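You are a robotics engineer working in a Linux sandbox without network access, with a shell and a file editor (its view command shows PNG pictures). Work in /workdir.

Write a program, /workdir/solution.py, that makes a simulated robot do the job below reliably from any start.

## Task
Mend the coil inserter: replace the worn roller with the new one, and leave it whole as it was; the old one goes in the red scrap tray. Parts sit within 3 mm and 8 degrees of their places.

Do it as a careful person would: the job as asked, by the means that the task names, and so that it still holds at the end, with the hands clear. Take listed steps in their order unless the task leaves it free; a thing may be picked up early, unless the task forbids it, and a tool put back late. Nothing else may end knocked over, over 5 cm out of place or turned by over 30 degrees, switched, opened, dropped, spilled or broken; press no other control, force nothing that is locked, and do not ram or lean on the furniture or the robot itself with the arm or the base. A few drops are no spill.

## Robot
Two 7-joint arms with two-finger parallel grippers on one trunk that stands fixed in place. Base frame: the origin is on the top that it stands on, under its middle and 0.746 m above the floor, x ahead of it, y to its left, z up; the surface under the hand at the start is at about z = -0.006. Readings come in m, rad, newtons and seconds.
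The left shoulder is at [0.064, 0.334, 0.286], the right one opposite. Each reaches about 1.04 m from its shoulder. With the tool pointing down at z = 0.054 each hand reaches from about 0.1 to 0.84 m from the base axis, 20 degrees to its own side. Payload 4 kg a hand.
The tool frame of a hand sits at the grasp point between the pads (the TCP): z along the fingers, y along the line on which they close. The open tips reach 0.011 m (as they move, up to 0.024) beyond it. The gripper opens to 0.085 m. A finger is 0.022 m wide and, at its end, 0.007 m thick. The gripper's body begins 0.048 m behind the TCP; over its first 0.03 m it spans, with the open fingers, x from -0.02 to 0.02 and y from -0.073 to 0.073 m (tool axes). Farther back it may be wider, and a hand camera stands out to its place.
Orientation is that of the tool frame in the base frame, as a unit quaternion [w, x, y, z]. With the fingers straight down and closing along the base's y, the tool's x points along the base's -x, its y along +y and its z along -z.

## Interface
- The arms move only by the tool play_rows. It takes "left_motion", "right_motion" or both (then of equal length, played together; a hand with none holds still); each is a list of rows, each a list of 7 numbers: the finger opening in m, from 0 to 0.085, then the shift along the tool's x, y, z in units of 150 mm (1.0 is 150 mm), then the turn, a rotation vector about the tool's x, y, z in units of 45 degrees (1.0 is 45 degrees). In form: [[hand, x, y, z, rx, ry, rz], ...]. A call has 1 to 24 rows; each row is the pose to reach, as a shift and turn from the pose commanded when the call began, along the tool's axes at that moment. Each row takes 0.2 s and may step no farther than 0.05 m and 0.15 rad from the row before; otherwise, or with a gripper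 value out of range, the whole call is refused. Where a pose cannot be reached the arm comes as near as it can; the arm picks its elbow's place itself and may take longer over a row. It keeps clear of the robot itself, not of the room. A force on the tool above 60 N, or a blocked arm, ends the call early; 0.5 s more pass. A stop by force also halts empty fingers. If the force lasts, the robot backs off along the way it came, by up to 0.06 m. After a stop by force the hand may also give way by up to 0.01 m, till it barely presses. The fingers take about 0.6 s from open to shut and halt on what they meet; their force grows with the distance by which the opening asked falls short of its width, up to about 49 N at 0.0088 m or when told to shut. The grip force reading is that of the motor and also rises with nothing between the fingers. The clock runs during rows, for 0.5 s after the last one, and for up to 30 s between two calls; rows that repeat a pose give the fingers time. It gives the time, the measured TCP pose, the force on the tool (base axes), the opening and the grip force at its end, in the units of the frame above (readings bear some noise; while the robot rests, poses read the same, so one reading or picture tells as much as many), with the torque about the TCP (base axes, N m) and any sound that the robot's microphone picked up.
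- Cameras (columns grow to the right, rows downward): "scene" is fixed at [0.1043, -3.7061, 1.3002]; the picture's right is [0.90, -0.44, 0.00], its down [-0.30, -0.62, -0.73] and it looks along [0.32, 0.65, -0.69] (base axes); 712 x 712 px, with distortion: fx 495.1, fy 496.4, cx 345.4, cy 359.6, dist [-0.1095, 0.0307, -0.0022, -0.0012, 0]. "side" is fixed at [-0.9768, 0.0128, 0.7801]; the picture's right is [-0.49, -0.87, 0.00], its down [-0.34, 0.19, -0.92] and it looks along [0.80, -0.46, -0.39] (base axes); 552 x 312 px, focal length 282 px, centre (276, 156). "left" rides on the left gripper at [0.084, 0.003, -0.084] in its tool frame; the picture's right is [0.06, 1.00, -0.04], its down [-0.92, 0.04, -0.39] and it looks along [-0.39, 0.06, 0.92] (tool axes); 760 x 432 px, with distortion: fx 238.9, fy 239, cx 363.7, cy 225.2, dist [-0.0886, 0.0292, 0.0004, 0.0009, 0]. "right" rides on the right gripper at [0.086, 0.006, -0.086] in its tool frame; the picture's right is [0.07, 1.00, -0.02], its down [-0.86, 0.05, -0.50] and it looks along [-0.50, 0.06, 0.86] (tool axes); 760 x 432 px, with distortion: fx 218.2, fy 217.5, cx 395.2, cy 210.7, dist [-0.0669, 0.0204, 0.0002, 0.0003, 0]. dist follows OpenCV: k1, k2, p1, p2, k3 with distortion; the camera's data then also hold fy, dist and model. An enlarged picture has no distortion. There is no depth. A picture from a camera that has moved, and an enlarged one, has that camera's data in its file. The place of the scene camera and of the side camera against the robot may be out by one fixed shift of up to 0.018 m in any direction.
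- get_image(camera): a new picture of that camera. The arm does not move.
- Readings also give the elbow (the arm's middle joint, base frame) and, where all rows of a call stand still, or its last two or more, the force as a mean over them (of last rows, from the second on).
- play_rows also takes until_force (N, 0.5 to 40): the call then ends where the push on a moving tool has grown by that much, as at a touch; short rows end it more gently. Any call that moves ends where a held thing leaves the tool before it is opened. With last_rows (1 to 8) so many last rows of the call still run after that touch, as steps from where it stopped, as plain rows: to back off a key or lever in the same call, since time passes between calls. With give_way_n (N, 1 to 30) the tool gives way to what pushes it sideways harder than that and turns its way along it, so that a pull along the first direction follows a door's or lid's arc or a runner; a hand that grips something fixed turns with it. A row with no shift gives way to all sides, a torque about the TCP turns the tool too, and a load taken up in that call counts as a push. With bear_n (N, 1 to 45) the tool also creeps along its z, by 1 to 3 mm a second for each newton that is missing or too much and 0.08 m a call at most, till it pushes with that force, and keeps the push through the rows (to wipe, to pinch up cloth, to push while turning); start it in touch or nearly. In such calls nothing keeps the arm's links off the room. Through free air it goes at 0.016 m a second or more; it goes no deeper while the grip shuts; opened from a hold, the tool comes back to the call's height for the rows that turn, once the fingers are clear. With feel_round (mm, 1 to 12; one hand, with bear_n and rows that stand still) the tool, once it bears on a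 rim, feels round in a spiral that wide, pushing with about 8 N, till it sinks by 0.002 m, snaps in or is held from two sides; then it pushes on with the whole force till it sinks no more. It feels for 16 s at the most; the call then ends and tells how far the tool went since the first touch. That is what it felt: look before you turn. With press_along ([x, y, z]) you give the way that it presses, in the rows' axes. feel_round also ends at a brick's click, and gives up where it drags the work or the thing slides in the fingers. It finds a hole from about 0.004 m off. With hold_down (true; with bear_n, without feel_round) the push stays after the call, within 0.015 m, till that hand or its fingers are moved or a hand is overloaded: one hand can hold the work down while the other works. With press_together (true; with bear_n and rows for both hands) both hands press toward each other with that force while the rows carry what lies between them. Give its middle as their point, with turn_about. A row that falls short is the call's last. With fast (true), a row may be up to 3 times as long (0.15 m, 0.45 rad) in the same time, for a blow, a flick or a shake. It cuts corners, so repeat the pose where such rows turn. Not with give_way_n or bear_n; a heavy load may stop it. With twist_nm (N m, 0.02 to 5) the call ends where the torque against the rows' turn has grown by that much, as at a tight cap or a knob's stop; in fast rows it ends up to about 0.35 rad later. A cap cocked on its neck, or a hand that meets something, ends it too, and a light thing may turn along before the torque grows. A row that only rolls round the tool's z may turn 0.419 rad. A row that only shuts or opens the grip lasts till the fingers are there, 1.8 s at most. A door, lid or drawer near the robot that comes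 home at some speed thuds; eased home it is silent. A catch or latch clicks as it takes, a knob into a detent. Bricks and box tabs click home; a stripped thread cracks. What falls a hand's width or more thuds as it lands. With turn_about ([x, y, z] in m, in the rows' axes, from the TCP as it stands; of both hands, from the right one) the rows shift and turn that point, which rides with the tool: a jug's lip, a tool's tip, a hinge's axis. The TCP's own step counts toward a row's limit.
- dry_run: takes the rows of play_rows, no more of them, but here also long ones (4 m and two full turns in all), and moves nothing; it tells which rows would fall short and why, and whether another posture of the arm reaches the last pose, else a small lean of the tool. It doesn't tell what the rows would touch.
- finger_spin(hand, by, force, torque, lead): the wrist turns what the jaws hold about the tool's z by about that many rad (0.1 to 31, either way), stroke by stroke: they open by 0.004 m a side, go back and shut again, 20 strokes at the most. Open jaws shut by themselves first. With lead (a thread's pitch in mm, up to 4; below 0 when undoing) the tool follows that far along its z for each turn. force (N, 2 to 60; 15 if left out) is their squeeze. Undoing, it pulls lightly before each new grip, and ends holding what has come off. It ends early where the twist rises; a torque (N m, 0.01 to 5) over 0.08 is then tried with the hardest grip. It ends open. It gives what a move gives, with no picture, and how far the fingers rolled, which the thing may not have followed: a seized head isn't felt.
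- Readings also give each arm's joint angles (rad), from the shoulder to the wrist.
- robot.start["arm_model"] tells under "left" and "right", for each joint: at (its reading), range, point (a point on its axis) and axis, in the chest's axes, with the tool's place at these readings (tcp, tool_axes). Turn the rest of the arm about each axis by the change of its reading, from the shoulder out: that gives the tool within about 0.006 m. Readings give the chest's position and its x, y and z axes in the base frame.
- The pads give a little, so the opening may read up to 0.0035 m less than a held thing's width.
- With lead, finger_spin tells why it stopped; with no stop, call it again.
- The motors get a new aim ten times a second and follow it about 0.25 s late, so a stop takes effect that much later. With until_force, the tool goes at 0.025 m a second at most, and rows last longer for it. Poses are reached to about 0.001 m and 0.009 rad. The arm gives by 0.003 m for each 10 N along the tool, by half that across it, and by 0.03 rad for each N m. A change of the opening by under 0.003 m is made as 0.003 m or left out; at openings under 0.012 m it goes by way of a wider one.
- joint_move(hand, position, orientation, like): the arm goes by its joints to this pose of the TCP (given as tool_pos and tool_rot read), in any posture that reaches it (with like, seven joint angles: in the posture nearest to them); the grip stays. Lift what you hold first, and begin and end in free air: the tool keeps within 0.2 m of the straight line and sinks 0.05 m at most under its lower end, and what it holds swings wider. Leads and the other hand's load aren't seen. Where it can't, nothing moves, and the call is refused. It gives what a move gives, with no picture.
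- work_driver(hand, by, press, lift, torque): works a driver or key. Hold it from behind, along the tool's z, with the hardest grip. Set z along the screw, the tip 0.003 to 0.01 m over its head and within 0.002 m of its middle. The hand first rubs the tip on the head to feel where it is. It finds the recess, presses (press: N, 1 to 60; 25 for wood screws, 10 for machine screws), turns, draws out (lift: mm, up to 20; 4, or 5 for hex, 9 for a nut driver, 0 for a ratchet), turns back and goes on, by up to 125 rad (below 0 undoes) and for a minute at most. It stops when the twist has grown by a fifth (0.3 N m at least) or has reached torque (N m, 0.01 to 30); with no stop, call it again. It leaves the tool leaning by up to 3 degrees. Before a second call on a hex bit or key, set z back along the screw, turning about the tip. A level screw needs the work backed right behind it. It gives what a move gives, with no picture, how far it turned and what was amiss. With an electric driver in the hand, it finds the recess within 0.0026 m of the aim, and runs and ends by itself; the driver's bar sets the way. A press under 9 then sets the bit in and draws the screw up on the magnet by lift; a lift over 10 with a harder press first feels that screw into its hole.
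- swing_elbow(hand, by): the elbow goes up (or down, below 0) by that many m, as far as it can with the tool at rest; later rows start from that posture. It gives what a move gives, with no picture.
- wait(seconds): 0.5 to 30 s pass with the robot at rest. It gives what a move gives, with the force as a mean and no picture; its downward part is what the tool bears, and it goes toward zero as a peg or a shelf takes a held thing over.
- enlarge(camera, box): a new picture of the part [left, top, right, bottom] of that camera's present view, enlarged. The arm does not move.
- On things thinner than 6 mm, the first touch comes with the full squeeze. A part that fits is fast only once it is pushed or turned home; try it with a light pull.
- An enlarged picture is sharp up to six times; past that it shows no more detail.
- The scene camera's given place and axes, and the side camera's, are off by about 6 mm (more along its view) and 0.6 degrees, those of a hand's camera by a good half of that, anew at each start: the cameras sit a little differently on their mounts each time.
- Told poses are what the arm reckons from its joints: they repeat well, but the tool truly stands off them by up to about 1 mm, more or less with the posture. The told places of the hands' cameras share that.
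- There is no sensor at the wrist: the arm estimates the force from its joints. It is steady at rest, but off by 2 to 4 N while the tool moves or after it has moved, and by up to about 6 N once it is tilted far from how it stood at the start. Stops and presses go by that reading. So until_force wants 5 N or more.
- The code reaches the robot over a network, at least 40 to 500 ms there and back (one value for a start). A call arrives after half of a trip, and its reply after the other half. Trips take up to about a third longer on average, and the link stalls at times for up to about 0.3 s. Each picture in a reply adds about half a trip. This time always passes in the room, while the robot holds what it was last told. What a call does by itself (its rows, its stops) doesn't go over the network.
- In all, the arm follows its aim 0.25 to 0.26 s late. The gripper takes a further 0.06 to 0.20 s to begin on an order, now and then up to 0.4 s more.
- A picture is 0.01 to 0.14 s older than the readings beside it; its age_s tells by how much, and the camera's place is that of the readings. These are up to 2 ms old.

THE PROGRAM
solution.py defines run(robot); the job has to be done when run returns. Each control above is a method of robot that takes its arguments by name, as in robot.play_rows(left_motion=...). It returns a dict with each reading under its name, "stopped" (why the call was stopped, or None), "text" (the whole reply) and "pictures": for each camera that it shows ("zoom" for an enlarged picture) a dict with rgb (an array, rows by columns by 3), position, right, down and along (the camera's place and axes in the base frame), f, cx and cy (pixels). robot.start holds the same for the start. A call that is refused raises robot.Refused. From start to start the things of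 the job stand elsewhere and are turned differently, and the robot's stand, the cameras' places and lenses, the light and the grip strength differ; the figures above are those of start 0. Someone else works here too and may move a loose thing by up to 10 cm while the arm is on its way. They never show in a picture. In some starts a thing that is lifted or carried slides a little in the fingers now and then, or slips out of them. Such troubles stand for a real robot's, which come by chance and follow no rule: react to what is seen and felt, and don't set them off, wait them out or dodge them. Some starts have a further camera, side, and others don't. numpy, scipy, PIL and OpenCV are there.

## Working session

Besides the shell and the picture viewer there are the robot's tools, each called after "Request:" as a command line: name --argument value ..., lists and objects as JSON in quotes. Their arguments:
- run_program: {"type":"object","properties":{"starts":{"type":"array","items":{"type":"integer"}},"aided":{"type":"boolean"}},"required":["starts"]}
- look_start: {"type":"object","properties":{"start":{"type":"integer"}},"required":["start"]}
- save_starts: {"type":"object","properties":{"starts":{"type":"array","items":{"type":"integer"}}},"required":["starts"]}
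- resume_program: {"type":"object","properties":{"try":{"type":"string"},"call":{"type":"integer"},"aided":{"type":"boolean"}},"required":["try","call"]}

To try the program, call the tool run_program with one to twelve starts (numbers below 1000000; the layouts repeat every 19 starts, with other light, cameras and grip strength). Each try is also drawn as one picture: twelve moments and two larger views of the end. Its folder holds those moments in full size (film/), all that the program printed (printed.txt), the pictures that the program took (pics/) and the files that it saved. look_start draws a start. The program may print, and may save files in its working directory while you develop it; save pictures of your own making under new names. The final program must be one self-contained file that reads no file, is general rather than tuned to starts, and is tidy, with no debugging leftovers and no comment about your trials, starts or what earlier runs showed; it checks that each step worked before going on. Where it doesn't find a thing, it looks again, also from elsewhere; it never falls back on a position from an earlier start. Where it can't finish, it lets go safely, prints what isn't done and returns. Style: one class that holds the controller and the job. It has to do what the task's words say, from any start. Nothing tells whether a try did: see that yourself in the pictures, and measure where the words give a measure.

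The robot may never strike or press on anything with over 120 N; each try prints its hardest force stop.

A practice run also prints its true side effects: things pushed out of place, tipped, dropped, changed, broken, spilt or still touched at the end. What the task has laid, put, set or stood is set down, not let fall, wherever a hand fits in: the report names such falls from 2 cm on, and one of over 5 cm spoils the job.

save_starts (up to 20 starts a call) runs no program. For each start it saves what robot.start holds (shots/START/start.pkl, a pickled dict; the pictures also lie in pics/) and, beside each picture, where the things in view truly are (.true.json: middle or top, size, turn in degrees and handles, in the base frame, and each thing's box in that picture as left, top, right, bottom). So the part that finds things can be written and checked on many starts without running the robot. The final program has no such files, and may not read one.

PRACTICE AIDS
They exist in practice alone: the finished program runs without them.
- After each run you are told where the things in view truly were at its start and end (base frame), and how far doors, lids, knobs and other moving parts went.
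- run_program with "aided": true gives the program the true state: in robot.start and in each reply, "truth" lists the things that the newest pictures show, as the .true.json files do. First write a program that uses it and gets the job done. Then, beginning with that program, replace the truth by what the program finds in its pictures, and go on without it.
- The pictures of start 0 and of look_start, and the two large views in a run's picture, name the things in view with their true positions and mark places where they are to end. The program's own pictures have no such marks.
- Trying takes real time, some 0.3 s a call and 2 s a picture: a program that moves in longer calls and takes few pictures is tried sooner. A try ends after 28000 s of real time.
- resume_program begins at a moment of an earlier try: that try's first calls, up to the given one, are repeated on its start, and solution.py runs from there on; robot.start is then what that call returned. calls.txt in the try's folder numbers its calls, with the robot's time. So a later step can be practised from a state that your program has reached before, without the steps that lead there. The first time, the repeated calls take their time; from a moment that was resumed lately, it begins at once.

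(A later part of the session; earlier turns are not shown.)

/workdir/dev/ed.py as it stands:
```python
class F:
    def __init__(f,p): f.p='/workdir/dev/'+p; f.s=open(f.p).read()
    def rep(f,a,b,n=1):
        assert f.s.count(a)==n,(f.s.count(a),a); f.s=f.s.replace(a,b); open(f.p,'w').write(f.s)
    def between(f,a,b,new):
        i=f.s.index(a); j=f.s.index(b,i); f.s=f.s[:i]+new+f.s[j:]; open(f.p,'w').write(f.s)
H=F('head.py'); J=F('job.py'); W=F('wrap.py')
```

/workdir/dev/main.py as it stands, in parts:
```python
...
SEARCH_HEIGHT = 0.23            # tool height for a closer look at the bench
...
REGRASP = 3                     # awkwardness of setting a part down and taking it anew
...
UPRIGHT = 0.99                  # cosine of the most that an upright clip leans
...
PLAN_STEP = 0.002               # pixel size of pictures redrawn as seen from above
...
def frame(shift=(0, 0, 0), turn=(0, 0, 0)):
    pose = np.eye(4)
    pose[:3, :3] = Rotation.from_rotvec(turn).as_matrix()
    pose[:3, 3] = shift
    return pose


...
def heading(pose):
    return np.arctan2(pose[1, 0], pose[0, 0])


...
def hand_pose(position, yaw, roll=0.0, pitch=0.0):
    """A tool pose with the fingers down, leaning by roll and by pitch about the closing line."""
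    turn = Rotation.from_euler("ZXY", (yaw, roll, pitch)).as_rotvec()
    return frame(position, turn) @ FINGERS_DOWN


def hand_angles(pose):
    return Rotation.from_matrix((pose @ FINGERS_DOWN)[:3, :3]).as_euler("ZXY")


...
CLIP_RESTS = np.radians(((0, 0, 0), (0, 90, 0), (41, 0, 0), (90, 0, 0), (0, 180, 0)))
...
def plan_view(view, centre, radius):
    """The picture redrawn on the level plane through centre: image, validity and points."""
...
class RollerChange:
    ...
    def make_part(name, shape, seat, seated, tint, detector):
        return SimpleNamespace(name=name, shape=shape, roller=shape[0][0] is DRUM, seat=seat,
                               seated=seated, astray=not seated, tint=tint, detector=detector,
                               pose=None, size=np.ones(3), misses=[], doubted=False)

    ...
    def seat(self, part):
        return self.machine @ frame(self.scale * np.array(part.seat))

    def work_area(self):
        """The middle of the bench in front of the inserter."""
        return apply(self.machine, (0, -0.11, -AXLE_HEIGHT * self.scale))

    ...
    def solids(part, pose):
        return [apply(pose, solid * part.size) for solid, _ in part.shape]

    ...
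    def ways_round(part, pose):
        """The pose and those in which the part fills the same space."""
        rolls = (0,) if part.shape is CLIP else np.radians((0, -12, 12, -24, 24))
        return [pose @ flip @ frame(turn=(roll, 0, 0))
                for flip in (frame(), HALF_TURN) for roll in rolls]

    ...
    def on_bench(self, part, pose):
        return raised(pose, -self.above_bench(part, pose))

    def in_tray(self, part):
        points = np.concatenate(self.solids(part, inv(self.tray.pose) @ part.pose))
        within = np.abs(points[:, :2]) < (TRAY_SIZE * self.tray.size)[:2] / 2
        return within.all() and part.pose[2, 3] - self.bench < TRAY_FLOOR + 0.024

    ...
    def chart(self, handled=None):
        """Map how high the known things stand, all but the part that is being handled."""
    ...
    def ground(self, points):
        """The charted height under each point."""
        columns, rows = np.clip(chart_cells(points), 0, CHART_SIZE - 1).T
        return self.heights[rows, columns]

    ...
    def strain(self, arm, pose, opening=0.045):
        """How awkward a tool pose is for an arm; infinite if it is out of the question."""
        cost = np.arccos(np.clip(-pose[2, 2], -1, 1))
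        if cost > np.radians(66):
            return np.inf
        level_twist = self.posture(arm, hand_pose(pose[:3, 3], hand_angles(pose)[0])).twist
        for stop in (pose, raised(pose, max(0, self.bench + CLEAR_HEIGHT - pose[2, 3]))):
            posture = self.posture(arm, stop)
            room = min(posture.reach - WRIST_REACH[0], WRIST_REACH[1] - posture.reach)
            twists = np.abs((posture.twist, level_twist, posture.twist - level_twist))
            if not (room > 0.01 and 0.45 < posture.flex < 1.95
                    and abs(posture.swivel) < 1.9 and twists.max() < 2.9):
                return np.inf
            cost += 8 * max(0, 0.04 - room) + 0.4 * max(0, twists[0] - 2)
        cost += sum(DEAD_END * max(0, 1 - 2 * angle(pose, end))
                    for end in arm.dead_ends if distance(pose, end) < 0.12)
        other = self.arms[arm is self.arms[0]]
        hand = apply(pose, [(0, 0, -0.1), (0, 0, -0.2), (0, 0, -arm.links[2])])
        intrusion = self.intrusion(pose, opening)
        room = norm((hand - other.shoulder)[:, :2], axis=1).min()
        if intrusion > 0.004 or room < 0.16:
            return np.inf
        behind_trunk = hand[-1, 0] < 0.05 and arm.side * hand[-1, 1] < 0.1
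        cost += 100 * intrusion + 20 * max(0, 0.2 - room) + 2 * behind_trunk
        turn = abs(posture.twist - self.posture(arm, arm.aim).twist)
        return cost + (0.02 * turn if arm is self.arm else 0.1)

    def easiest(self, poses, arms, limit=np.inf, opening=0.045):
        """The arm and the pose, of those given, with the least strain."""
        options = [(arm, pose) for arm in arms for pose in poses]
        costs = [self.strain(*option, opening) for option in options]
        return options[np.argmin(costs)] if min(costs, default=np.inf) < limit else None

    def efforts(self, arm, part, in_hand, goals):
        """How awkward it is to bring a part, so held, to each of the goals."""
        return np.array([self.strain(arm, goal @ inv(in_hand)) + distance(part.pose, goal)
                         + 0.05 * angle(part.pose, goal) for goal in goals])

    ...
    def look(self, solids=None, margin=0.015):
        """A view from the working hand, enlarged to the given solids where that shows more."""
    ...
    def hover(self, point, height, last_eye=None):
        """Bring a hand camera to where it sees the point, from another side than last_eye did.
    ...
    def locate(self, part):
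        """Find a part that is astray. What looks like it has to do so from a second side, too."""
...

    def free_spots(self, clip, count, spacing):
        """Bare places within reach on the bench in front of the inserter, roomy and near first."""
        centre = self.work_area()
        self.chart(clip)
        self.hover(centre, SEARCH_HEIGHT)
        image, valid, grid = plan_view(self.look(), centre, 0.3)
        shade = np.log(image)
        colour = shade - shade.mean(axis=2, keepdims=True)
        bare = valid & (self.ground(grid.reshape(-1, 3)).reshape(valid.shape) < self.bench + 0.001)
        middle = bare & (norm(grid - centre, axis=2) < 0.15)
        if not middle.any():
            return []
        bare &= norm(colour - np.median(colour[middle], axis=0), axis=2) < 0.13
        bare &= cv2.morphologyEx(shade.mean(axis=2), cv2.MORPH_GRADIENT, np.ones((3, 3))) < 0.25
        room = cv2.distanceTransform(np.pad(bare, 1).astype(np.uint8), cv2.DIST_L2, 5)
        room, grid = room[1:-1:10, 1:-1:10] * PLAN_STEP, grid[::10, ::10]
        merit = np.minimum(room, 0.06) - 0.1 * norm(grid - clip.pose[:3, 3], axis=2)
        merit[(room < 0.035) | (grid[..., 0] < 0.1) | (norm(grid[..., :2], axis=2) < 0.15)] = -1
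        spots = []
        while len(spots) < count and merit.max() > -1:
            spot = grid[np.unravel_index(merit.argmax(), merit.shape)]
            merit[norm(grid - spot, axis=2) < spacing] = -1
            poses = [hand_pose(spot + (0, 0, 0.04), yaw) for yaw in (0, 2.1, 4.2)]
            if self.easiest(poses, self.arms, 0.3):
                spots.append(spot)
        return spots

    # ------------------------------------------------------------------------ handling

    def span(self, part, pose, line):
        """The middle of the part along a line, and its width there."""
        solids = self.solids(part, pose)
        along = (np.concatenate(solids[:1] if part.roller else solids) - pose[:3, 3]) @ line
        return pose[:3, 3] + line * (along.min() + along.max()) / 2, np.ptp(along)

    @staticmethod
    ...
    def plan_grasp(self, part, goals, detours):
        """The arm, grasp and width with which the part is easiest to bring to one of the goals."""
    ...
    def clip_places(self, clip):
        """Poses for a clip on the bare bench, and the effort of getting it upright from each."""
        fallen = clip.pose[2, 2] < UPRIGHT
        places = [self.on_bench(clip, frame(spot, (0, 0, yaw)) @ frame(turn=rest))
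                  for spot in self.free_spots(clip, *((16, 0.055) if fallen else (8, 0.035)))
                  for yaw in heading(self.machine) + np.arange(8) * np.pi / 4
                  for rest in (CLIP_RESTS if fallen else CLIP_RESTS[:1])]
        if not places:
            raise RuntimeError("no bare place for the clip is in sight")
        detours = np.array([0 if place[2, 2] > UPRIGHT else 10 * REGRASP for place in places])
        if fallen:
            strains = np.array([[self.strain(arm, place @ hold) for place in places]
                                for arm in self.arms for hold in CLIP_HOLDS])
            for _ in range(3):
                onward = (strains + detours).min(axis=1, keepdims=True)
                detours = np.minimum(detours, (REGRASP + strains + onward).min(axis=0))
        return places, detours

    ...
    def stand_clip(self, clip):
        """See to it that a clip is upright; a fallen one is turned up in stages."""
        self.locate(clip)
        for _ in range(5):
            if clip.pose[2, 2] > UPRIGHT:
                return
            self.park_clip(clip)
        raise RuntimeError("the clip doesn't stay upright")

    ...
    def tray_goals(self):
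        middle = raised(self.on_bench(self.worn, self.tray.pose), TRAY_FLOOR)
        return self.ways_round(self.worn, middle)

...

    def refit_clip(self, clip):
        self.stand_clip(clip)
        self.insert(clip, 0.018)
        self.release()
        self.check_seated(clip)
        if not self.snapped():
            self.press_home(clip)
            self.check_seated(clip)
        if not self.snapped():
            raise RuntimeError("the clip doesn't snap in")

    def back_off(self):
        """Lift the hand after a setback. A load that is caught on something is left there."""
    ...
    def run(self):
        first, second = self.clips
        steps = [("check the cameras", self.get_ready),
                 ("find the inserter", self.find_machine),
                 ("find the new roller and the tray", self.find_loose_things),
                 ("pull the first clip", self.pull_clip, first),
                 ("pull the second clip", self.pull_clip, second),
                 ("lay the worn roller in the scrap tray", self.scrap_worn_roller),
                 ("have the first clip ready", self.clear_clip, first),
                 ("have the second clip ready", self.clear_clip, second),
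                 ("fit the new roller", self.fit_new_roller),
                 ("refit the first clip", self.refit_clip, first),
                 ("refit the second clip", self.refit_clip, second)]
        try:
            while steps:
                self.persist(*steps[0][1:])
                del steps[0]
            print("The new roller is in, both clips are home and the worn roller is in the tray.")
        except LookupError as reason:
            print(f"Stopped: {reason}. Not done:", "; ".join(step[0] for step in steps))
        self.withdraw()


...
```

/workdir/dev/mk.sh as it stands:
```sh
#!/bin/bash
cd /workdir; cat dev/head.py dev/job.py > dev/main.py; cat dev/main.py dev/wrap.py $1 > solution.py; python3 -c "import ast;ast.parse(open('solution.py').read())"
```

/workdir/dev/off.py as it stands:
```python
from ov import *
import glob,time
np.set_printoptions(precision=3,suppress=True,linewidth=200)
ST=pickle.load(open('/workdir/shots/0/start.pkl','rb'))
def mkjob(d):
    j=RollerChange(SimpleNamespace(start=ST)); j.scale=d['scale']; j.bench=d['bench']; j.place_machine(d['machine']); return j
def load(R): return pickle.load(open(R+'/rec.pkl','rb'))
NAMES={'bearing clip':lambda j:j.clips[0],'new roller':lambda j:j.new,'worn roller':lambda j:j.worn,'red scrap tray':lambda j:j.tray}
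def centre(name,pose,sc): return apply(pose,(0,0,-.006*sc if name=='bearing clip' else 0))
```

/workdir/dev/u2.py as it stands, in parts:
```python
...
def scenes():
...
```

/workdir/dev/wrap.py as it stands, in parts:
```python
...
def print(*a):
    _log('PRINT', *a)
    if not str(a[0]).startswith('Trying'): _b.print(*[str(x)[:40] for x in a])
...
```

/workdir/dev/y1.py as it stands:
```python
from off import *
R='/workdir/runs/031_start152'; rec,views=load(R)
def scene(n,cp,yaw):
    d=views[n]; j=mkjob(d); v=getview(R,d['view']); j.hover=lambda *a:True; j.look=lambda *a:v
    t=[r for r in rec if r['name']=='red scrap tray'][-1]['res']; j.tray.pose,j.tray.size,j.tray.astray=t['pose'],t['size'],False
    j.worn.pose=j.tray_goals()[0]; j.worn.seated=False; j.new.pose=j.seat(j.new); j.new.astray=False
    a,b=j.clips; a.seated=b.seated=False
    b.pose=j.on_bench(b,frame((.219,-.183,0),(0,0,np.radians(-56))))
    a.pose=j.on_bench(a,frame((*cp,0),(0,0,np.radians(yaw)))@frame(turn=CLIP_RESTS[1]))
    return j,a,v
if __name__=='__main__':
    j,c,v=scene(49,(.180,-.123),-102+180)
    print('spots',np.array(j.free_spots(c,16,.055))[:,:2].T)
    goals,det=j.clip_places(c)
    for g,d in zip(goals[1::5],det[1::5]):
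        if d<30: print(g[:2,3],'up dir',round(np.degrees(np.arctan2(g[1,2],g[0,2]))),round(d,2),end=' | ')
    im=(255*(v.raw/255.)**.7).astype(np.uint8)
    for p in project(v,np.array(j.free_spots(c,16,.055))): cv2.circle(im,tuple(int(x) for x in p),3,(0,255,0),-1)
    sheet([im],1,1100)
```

View /workdir/pics/v1.png

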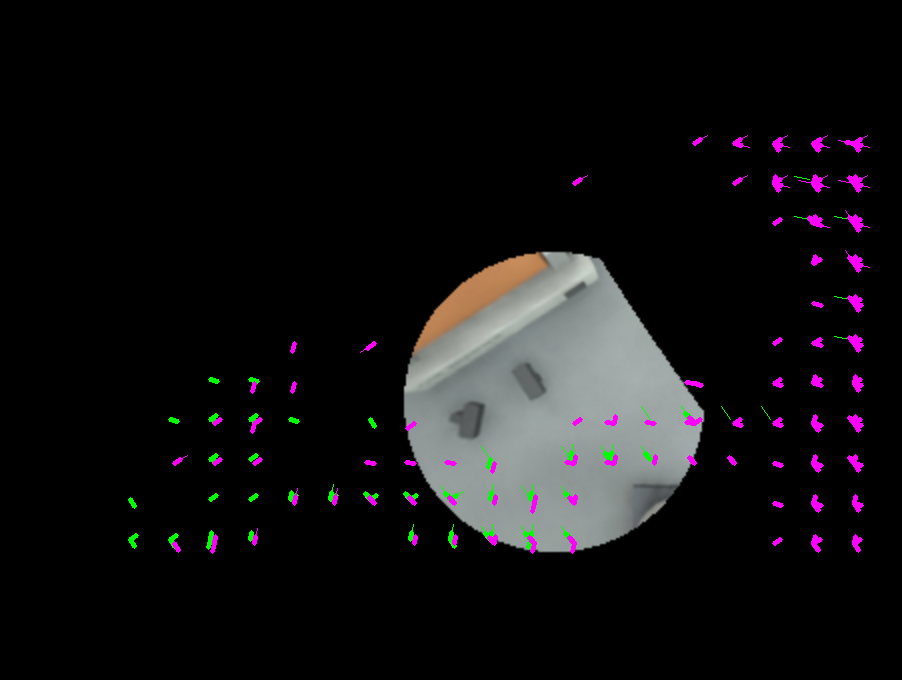

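```bash
cd /workdir/dev; cp main.py main_old.py; cat > /tmp/e.py <<'E'
from ed import *
J.between('''    def free_spots(self''','''    # ------------------------------------------------------------------------ handling''','''    def bare_bench(self, clip):
        """Points of the bench in front of the inserter, and the room for the clip round each."""
        centre = self.work_area()
        self.chart(clip)
        self.hover(centre, SEARCH_HEIGHT)
        image, valid, grid = plan_view(self.look(), centre, 0.3)
        shade = np.log(image)
        colour = shade - shade.mean(axis=2, keepdims=True)
        free = valid & (self.ground(grid.reshape(-1, 3)).reshape(valid.shape) < self.bench + 0.001)
        middle = free & (norm(grid - centre, axis=2) < 0.15)
        if not middle.any():
            raise RuntimeError("the bench is not in sight")
        bare = norm(colour - np.median(colour[middle], axis=0), axis=2) < 0.13
        bare &= cv2.morphologyEx(shade.mean(axis=2), cv2.MORPH_GRADIENT, np.ones((3, 3))) < 0.25
        bare |= norm(grid - clip.pose[:3, 3], axis=2) < 0.035
        room = cv2.distanceTransform(np.pad(free & bare, 1).astype(np.uint8), cv2.DIST_L2, 5)
        return grid[::10, ::10].reshape(-1, 3), room[1:-1:10, 1:-1:10].ravel() * PLAN_STEP

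    def free_spots(self, clip, count, spacing, limit):
        """Spots for the clip with less strain than the limit: roomy, near and apart, at best."""
        points, room = self.bare_bench(clip)
        usable = (room > 0.035) & (points[:, 0] > 0.1) & (norm(points[:, :2], axis=1) > 0.15)
        merit = np.minimum(room, 0.06) - 0.1 * norm(points - clip.pose[:3, 3], axis=1)
        spots = []
        while len(spots) < count and usable.any():
            best = np.argmax(merit + usable)
            usable[best], spot = False, points[best]
            poses = [hand_pose(spot + (0, 0, 0.04), yaw) for yaw in (0, 2.1, 4.2)]
            if self.easiest(poses, self.arms, limit):
                merit -= 2 * np.maximum(0, spacing - norm(points - spot, axis=1))
                spots.append(spot)
        return spots

''')
J.rep('''        fallen = clip.pose[2, 2] < UPRIGHT
        places = [self.on_bench(clip, frame(spot, (0, 0, yaw)) @ frame(turn=rest))
                  for spot in self.free_spots(clip, *((16, 0.055) if fallen else (8, 0.035)))
                  for yaw in heading(self.machine) + np.arange(8) * np.pi / 4
''','''        fallen = clip.pose[2, 2] < UPRIGHT
        spots = self.free_spots(clip, *((20, 0.055, 0.8) if fallen else (8, 0.035, 0.3)))
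        places = [self.on_bench(clip, frame(spot, (0, 0, yaw)) @ frame(turn=rest))
                  for spot in spots for yaw in heading(self.machine) + np.arange(8) * np.pi / 4
''')
E
PYTHONPATH=. python3 /tmp/e.py; grep -n -A3 "return spots" job.py; cd ..; dev/mk.sh; cd dev; cat > w7.py <<'E'
# cramped layouts, twin parked or seated; argv: seed N probs layouts twin old?
import sys
if len(sys.argv)>6:
    import main_old; sys.modules['main']=main_old
from u2 import *
rng=np.random.default_rng(int(sys.argv[1])); N=int(sys.argv[2]); P=eval(sys.argv[3]); LS=eval(sys.argv[4]); tot=collections.Counter(); t0=time.time(); worst=[]
for L,j in scenes():
    if L not in LS: continue
    c,b=j.clips
    if int(sys.argv[5]):
        goals,det=j.clip_places(b); arm,g,w=j.plan_grasp(b,goals,det); b.pose=goals[np.argmin(j.efforts(arm,b,inv(g)@b.pose,goals)+det)]; b.seated=False
    j.new.pose=j.seat(j.new); j.worn.pose=j.tray_goals()[0]; c.seated=False; n=0; out=[]
    while n<N:
        x,y=rng.uniform(-.17,.17),rng.uniform(-.2,-.05); k=rng.choice(5,p=P)
        pose=j.on_bench(c,j.machine@frame((x,y,0),(0,0,rng.uniform(0,6.3)))@frame(turn=CLIP_RESTS[k]))
        j.chart(c); Q=np.concatenate(j.solids(c,pose))
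        if (j.ground(Q)>j.bench+.001).any(): continue
        n+=1; c.pose=pose; s=''; ww=0
        for st in range(5):
            if c.pose[2,2]>.99 and not j.in_tray(c):
                pl=j.plan_grasp(c,j.ways_round(c,j.seat(c)),0)
                s+='u!' if not pl else 'U' if pl[2]>.03 and pl[1][2,2]<-.95 else 'u'; break
            goals,det=j.clip_places(c); pl=j.plan_grasp(c,goals,det)
            if pl is None: s+='D!'; break
            arm,g,w=pl; ih=inv(g)@c.pose; ch='xyz'[np.abs(ih[1,:3]).argmax()]; s+=ch.upper() if c.pose[2,2]<-.5 else ch
            c.pose=goals[np.argmin(j.efforts(arm,c,ih,goals)+det)]; ww=max(ww,j.strain(arm,g,w+.009),j.strain(arm,c.pose@inv(ih)))
            c.pose=frame((*rng.normal(0,.0015,2),0))@c.pose
        else: s+='!'
        worst.append(ww); out.append('%d%s:%.1f'%(k,s,ww))
    print(L,*out)
print(round(time.time()-t0),np.percentile(worst,[50,80,90,100]))
E
export OMP_NUM_THREADS=1; (python3 w7.py 1 5 "[0,.7,.1,.1,.1]" "(0,2,10,18,15)" 1 old > /tmp/a.txt; python3 w7.py 1 5 "[0,.7,.1,.1,.1]" "(0,2,10,18,15)" 0 >> /tmp/a.txt ) & python3 w7.py 1 5 "[0,.7,.1,.1,.1]" "(0,2,10,18,15)" 1; wait; cat /tmp/a.txt
```

```text
696:        return spots
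697-
698-    # ------------------------------------------------------------------------ handling
699-
2 1zyU:1.1 2yU:0.8 1yU:1.7 1yU:1.7 1yU:1.7
0 1yyU:3.8 1yyU:3.8 1yyU:3.6 1yyU:3.6 1yyU:3.6
18 2xU:0.8 1yU:1.1 1yyU:1.4 3zxU:0.9 1yU:1.8
15 1zyU:1.1 1yyU:1.2 4YXxU:2.8 1yyU:1.1 4YyU:1.5
10 1yyU:1.4 1zyU:1.4 1yyU:1.4 1yyU:1.4 2xU:0.8
155 [1.434 2.965 3.56  3.792]
2 1zyU:1.5 2yU:0.8 1yU:1.5 1yyU:0.9 1yyU:0.9
0 1yU:3.8 3xU:4.0 1yyU:4.1 1yyU:4.1 1yyU:4.1
18 2xU:0.8 1yU:1.0 1yyU:0.9 3zxU:1.1 1yU:1.8
15 1zyU:3.4 1yyU:1.2 4YXxxU:1.4 1yyU:1.4 1D!:0.0
10 1yyU:1.2 1zyU:1.4 1yyU:1.1 1yyU:1.2 2xU:0.8
51 [1.25  3.455 4.051 4.051]
2 1zyU:1.2 2yU:0.8 1yU:1.5 1yU:1.7 1yU:1.7
0 1yyU:3.8 1yyU:3.8 1yyU:3.6 3xU:3.8 3xxU:0.7
18 3xyU:1.1 3xxU:0.9 1yU:1.4 1yyU:1.8 1yU:1.0
15 1yyU:1.1 1yyU:3.7 1yU:1.1 1zyU:1.1 1yyU:1.1
10 1yU:1.6 1yyU:1.3 1zyU:1.4 1yyU:1.4 1yyU:1.4
152 [1.434 2.15  3.77  3.793]
```

```bash
cd /workdir/dev; cat > y3.py <<'E'
from y1 import *
import warnings; warnings.simplefilter('ignore')
for n,cp,yaw in ((49,(.180,-.123),78),(43,(.122,-.095),96),(91,(.12,-.103),213),(85,(.238,-.245),213)):
    j,c,v=scene(n,cp,yaw); p0=c.pose
    bb=j.bare_bench(c); j.bare_bench=lambda c:bb
    print('spots',*['%.0f,%.0f'%(s[0]*100,s[1]*100) for s in j.free_spots(c,20,.055,.8)])
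    for st in range(5):
        if c.pose[2,2]>.99: goals,det=j.ways_round(c,j.seat(c)),0
        else: goals,det=j.clip_places(c)
        arm,g,w=j.plan_grasp(c,goals,det); ih=inv(g)@c.pose
        up=c.pose[2,2]>.99
        c.pose=goals[np.argmin(j.efforts(arm,c,ih,goals)+det)]; e=c.pose@inv(ih)
        print('  ',arm.name,'%.3f'%w,g[:2,3],np.degrees(hand_angles(g)).round(),'%.1f'%j.strain(arm,g,w+.009),'->',e[:2,3],np.degrees(hand_angles(e)).round(),'%.1f'%j.strain(arm,e))
        if up: break
E
time python3 y3.py
```

```text
spots 16,-12 14,-18 22,-26 18,-22 26,-22 12,-12 18,-10 12,-18 18,-14 22,-28 12,-10 26,-24 16,-20 20,-24 12,-16 18,-12 12,-14 24,-26 16,-18 14,-10
   left 0.033 [ 0.18  -0.123] [78.  0. -0.] 0.0 -> [ 0.119 -0.163] [-12.   0.  -0.] 0.4
   left 0.033 [ 0.136 -0.167] [-12.   0.  45.] 1.2 -> [ 0.136 -0.187] [168.   0. -45.] 0.9
   left 0.033 [ 0.119 -0.183] [168.   0.  -0.] 0.8 -> [ 0.248 -0.077] [123.   0.  -0.] 0.0
spots 12,-12 12,-18 18,-12 24,-24 18,-22 22,-28 16,-16 16,-10 26,-22 12,-10 16,-20 20,-24 12,-16 18,-10 26,-24 18,-14 22,-26 12,-14 14,-18 14,-10
   left 0.033 [ 0.122 -0.095] [96.  0. -0.] 0.0 -> [ 0.119 -0.163] [-12.   0.  -0.] 0.4
   left 0.033 [ 0.136 -0.167] [-12.   0.  45.] 1.2 -> [ 0.136 -0.187] [168.   0. -45.] 0.9
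   left 0.033 [ 0.119 -0.183] [168.   0.  -0.] 0.8 -> [ 0.248 -0.077] [123.   0.  -0.] 0.0
spots 14,-12 12,-18 22,-26 18,-22 26,-22 18,-12 12,-12 14,-18 22,-28 18,-10 26,-24 16,-16 12,-10 20,-24 16,-20 18,-14 12,-16 24,-24 16,-10 12,-14
   left 0.033 [ 0.106 -0.112] [ 33.   0. -45.] 3.6 -> [ 0.213 -0.234] [33.  0. 45.] 1.0
   left 0.033 [ 0.202 -0.242] [33.  0.  9.] 0.5 -> [ 0.246 -0.074] [123.   0.   9.] 0.2
spots 22,-26 14,-18 16,-12 26,-22 18,-22 12,-12 12,-18 18,-14 22,-28 26,-24 18,-10 12,-10 20,-24 16,-20 12,-16 18,-12 24,-24 12,-14 16,-18 14,-10
   left 0.033 [ 0.238 -0.245] [-147.    0.   -0.] 0.1 -> [ 0.119 -0.163] [-12.   0.  -0.] 0.4
   left 0.033 [ 0.136 -0.167] [-12.   0.  45.] 1.2 -> [ 0.136 -0.187] [168.   0. -45.] 0.9
   left 0.033 [ 0.119 -0.183] [168.   0.  -0.] 0.8 -> [ 0.248 -0.077] [123.   0.  -0.] 0.0
real	0m30.235s
user	0m30.842s
sys	0m0.088s
```

```bash
cd /workdir/dev; cat > /tmp/e.py <<'E'
from ed import *
J.rep('''20 * max(0, 0.2 - room) + 2 * behind_trunk''','''20 * max(0, 0.2 - room) + 2 * REGRASP * behind_trunk''')
J.rep('''misses=[], doubted=False)''','''misses=[], doubted=False, home=False)''')
J.rep('''    def refit_clip(self, clip):
        self.stand_clip(clip)
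''','''    def refit_clip(self):
        """Press a clip home. An upright one goes first, which leaves room to turn the other up."""
        loose = [clip for clip in self.clips if not clip.home]
        for clip in loose:
            self.locate(clip)
        clip = max(loose, key=lambda one: (one is self.load, one.seated, one.pose[2, 2] > UPRIGHT))
        self.stand_clip(clip)
''')
J.rep('''            raise RuntimeError("the clip doesn't snap in")
''','''            raise RuntimeError("the clip doesn't snap in")
        clip.home = True
''')
J.rep('''turned up in stages."""
        self.locate(clip)
''','''turned up in stages."""
''')
J.rep('''                 ("refit the first clip", self.refit_clip, first),
                 ("refit the second clip", self.refit_clip, second)]''','''                 ("refit one clip", self.refit_clip),
                 ("refit the other clip", self.refit_clip)]''')
E
PYTHONPATH=. python3 /tmp/e.py; cat drop.py; cat mkd.sh
```

```text
def _hook(job):
    rng = np.random.default_rng(int(abs(np.sum(job.state['pictures']['left']['rgb']))) + SEED)
    kinds = {'w': [job.worn], 'n': [job.new], 'c': job.clips}
    left = dict(DROPS)
    travel = RollerChange.travel
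    def dropping(self, goal):
        kind = next((k for k, v in kinds.items() if any(self.load is p for p in v)), None)
        if kind and left.get(kind) and _stack().endswith('carry') and rng.random() < CHANCE[kind]:
            left[kind] -= 1
            rows = self.route(goal)[1:]; k = int(rng.integers(0, len(rows)))
            self.drive(rows[:max(0, k - 3)])
            arm = self.arm
            steps = [inv(arm.aim) @ p for p in rows[max(0, k - 3):k + 1]]
            R = [np.r_[0, s[:3, 3] / .15, Rotation.from_matrix(s[:3, :3]).as_rotvec() / (np.pi / 4)].tolist() for s in steps]
            R[-1][0] = .06
            self.state = self.robot.play_rows(**{arm.name + '_motion': R}); arm.aim = arm.aim @ steps[-1]
            _log('PRINT FORCED DROP', self.load.name, k, len(rows))
            self.drive([arm.aim]); self.drive([arm.aim] * 3)
            self.lose_load()
        return travel(self, goal)
    RollerChange.travel = dropping
    job.run()
#!/bin/bash
# mkd.sh "w=2,n=1,c=0" SEED
cd /workdir; (echo; echo "DROPS = dict($1); SEED = $2; CHANCE = dict(w=1, n=1, c=${3:-0.5})"; cat dev/drop.py) > /tmp/hook.py; dev/mk.sh /tmp/hook.py
```

```bash
cd /workdir; cat dev/mk.sh; cat dev/mkd.sh; wc dev/head.py dev/job.py; ls runs | tail -5
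```

```text
#!/bin/bash
cd /workdir; cat dev/head.py dev/job.py > dev/main.py; cat dev/main.py dev/wrap.py $1 > solution.py; python3 -c "import ast;ast.parse(open('solution.py').read())"
#!/bin/bash
# mkd.sh "w=2,n=1,c=0" SEED
cd /workdir; (echo; echo "DROPS = dict($1); SEED = $2; CHANCE = dict(w=1, n=1, c=${3:-0.5})"; cat dev/drop.py) > /tmp/hook.py; dev/mk.sh /tmp/hook.py
  588  3805 28209 dev/head.py
 1095  6030 55423 dev/job.py
 1683  9835 83632 total
030_start153
031_start152
031_start154
031_start155
031_start156
```

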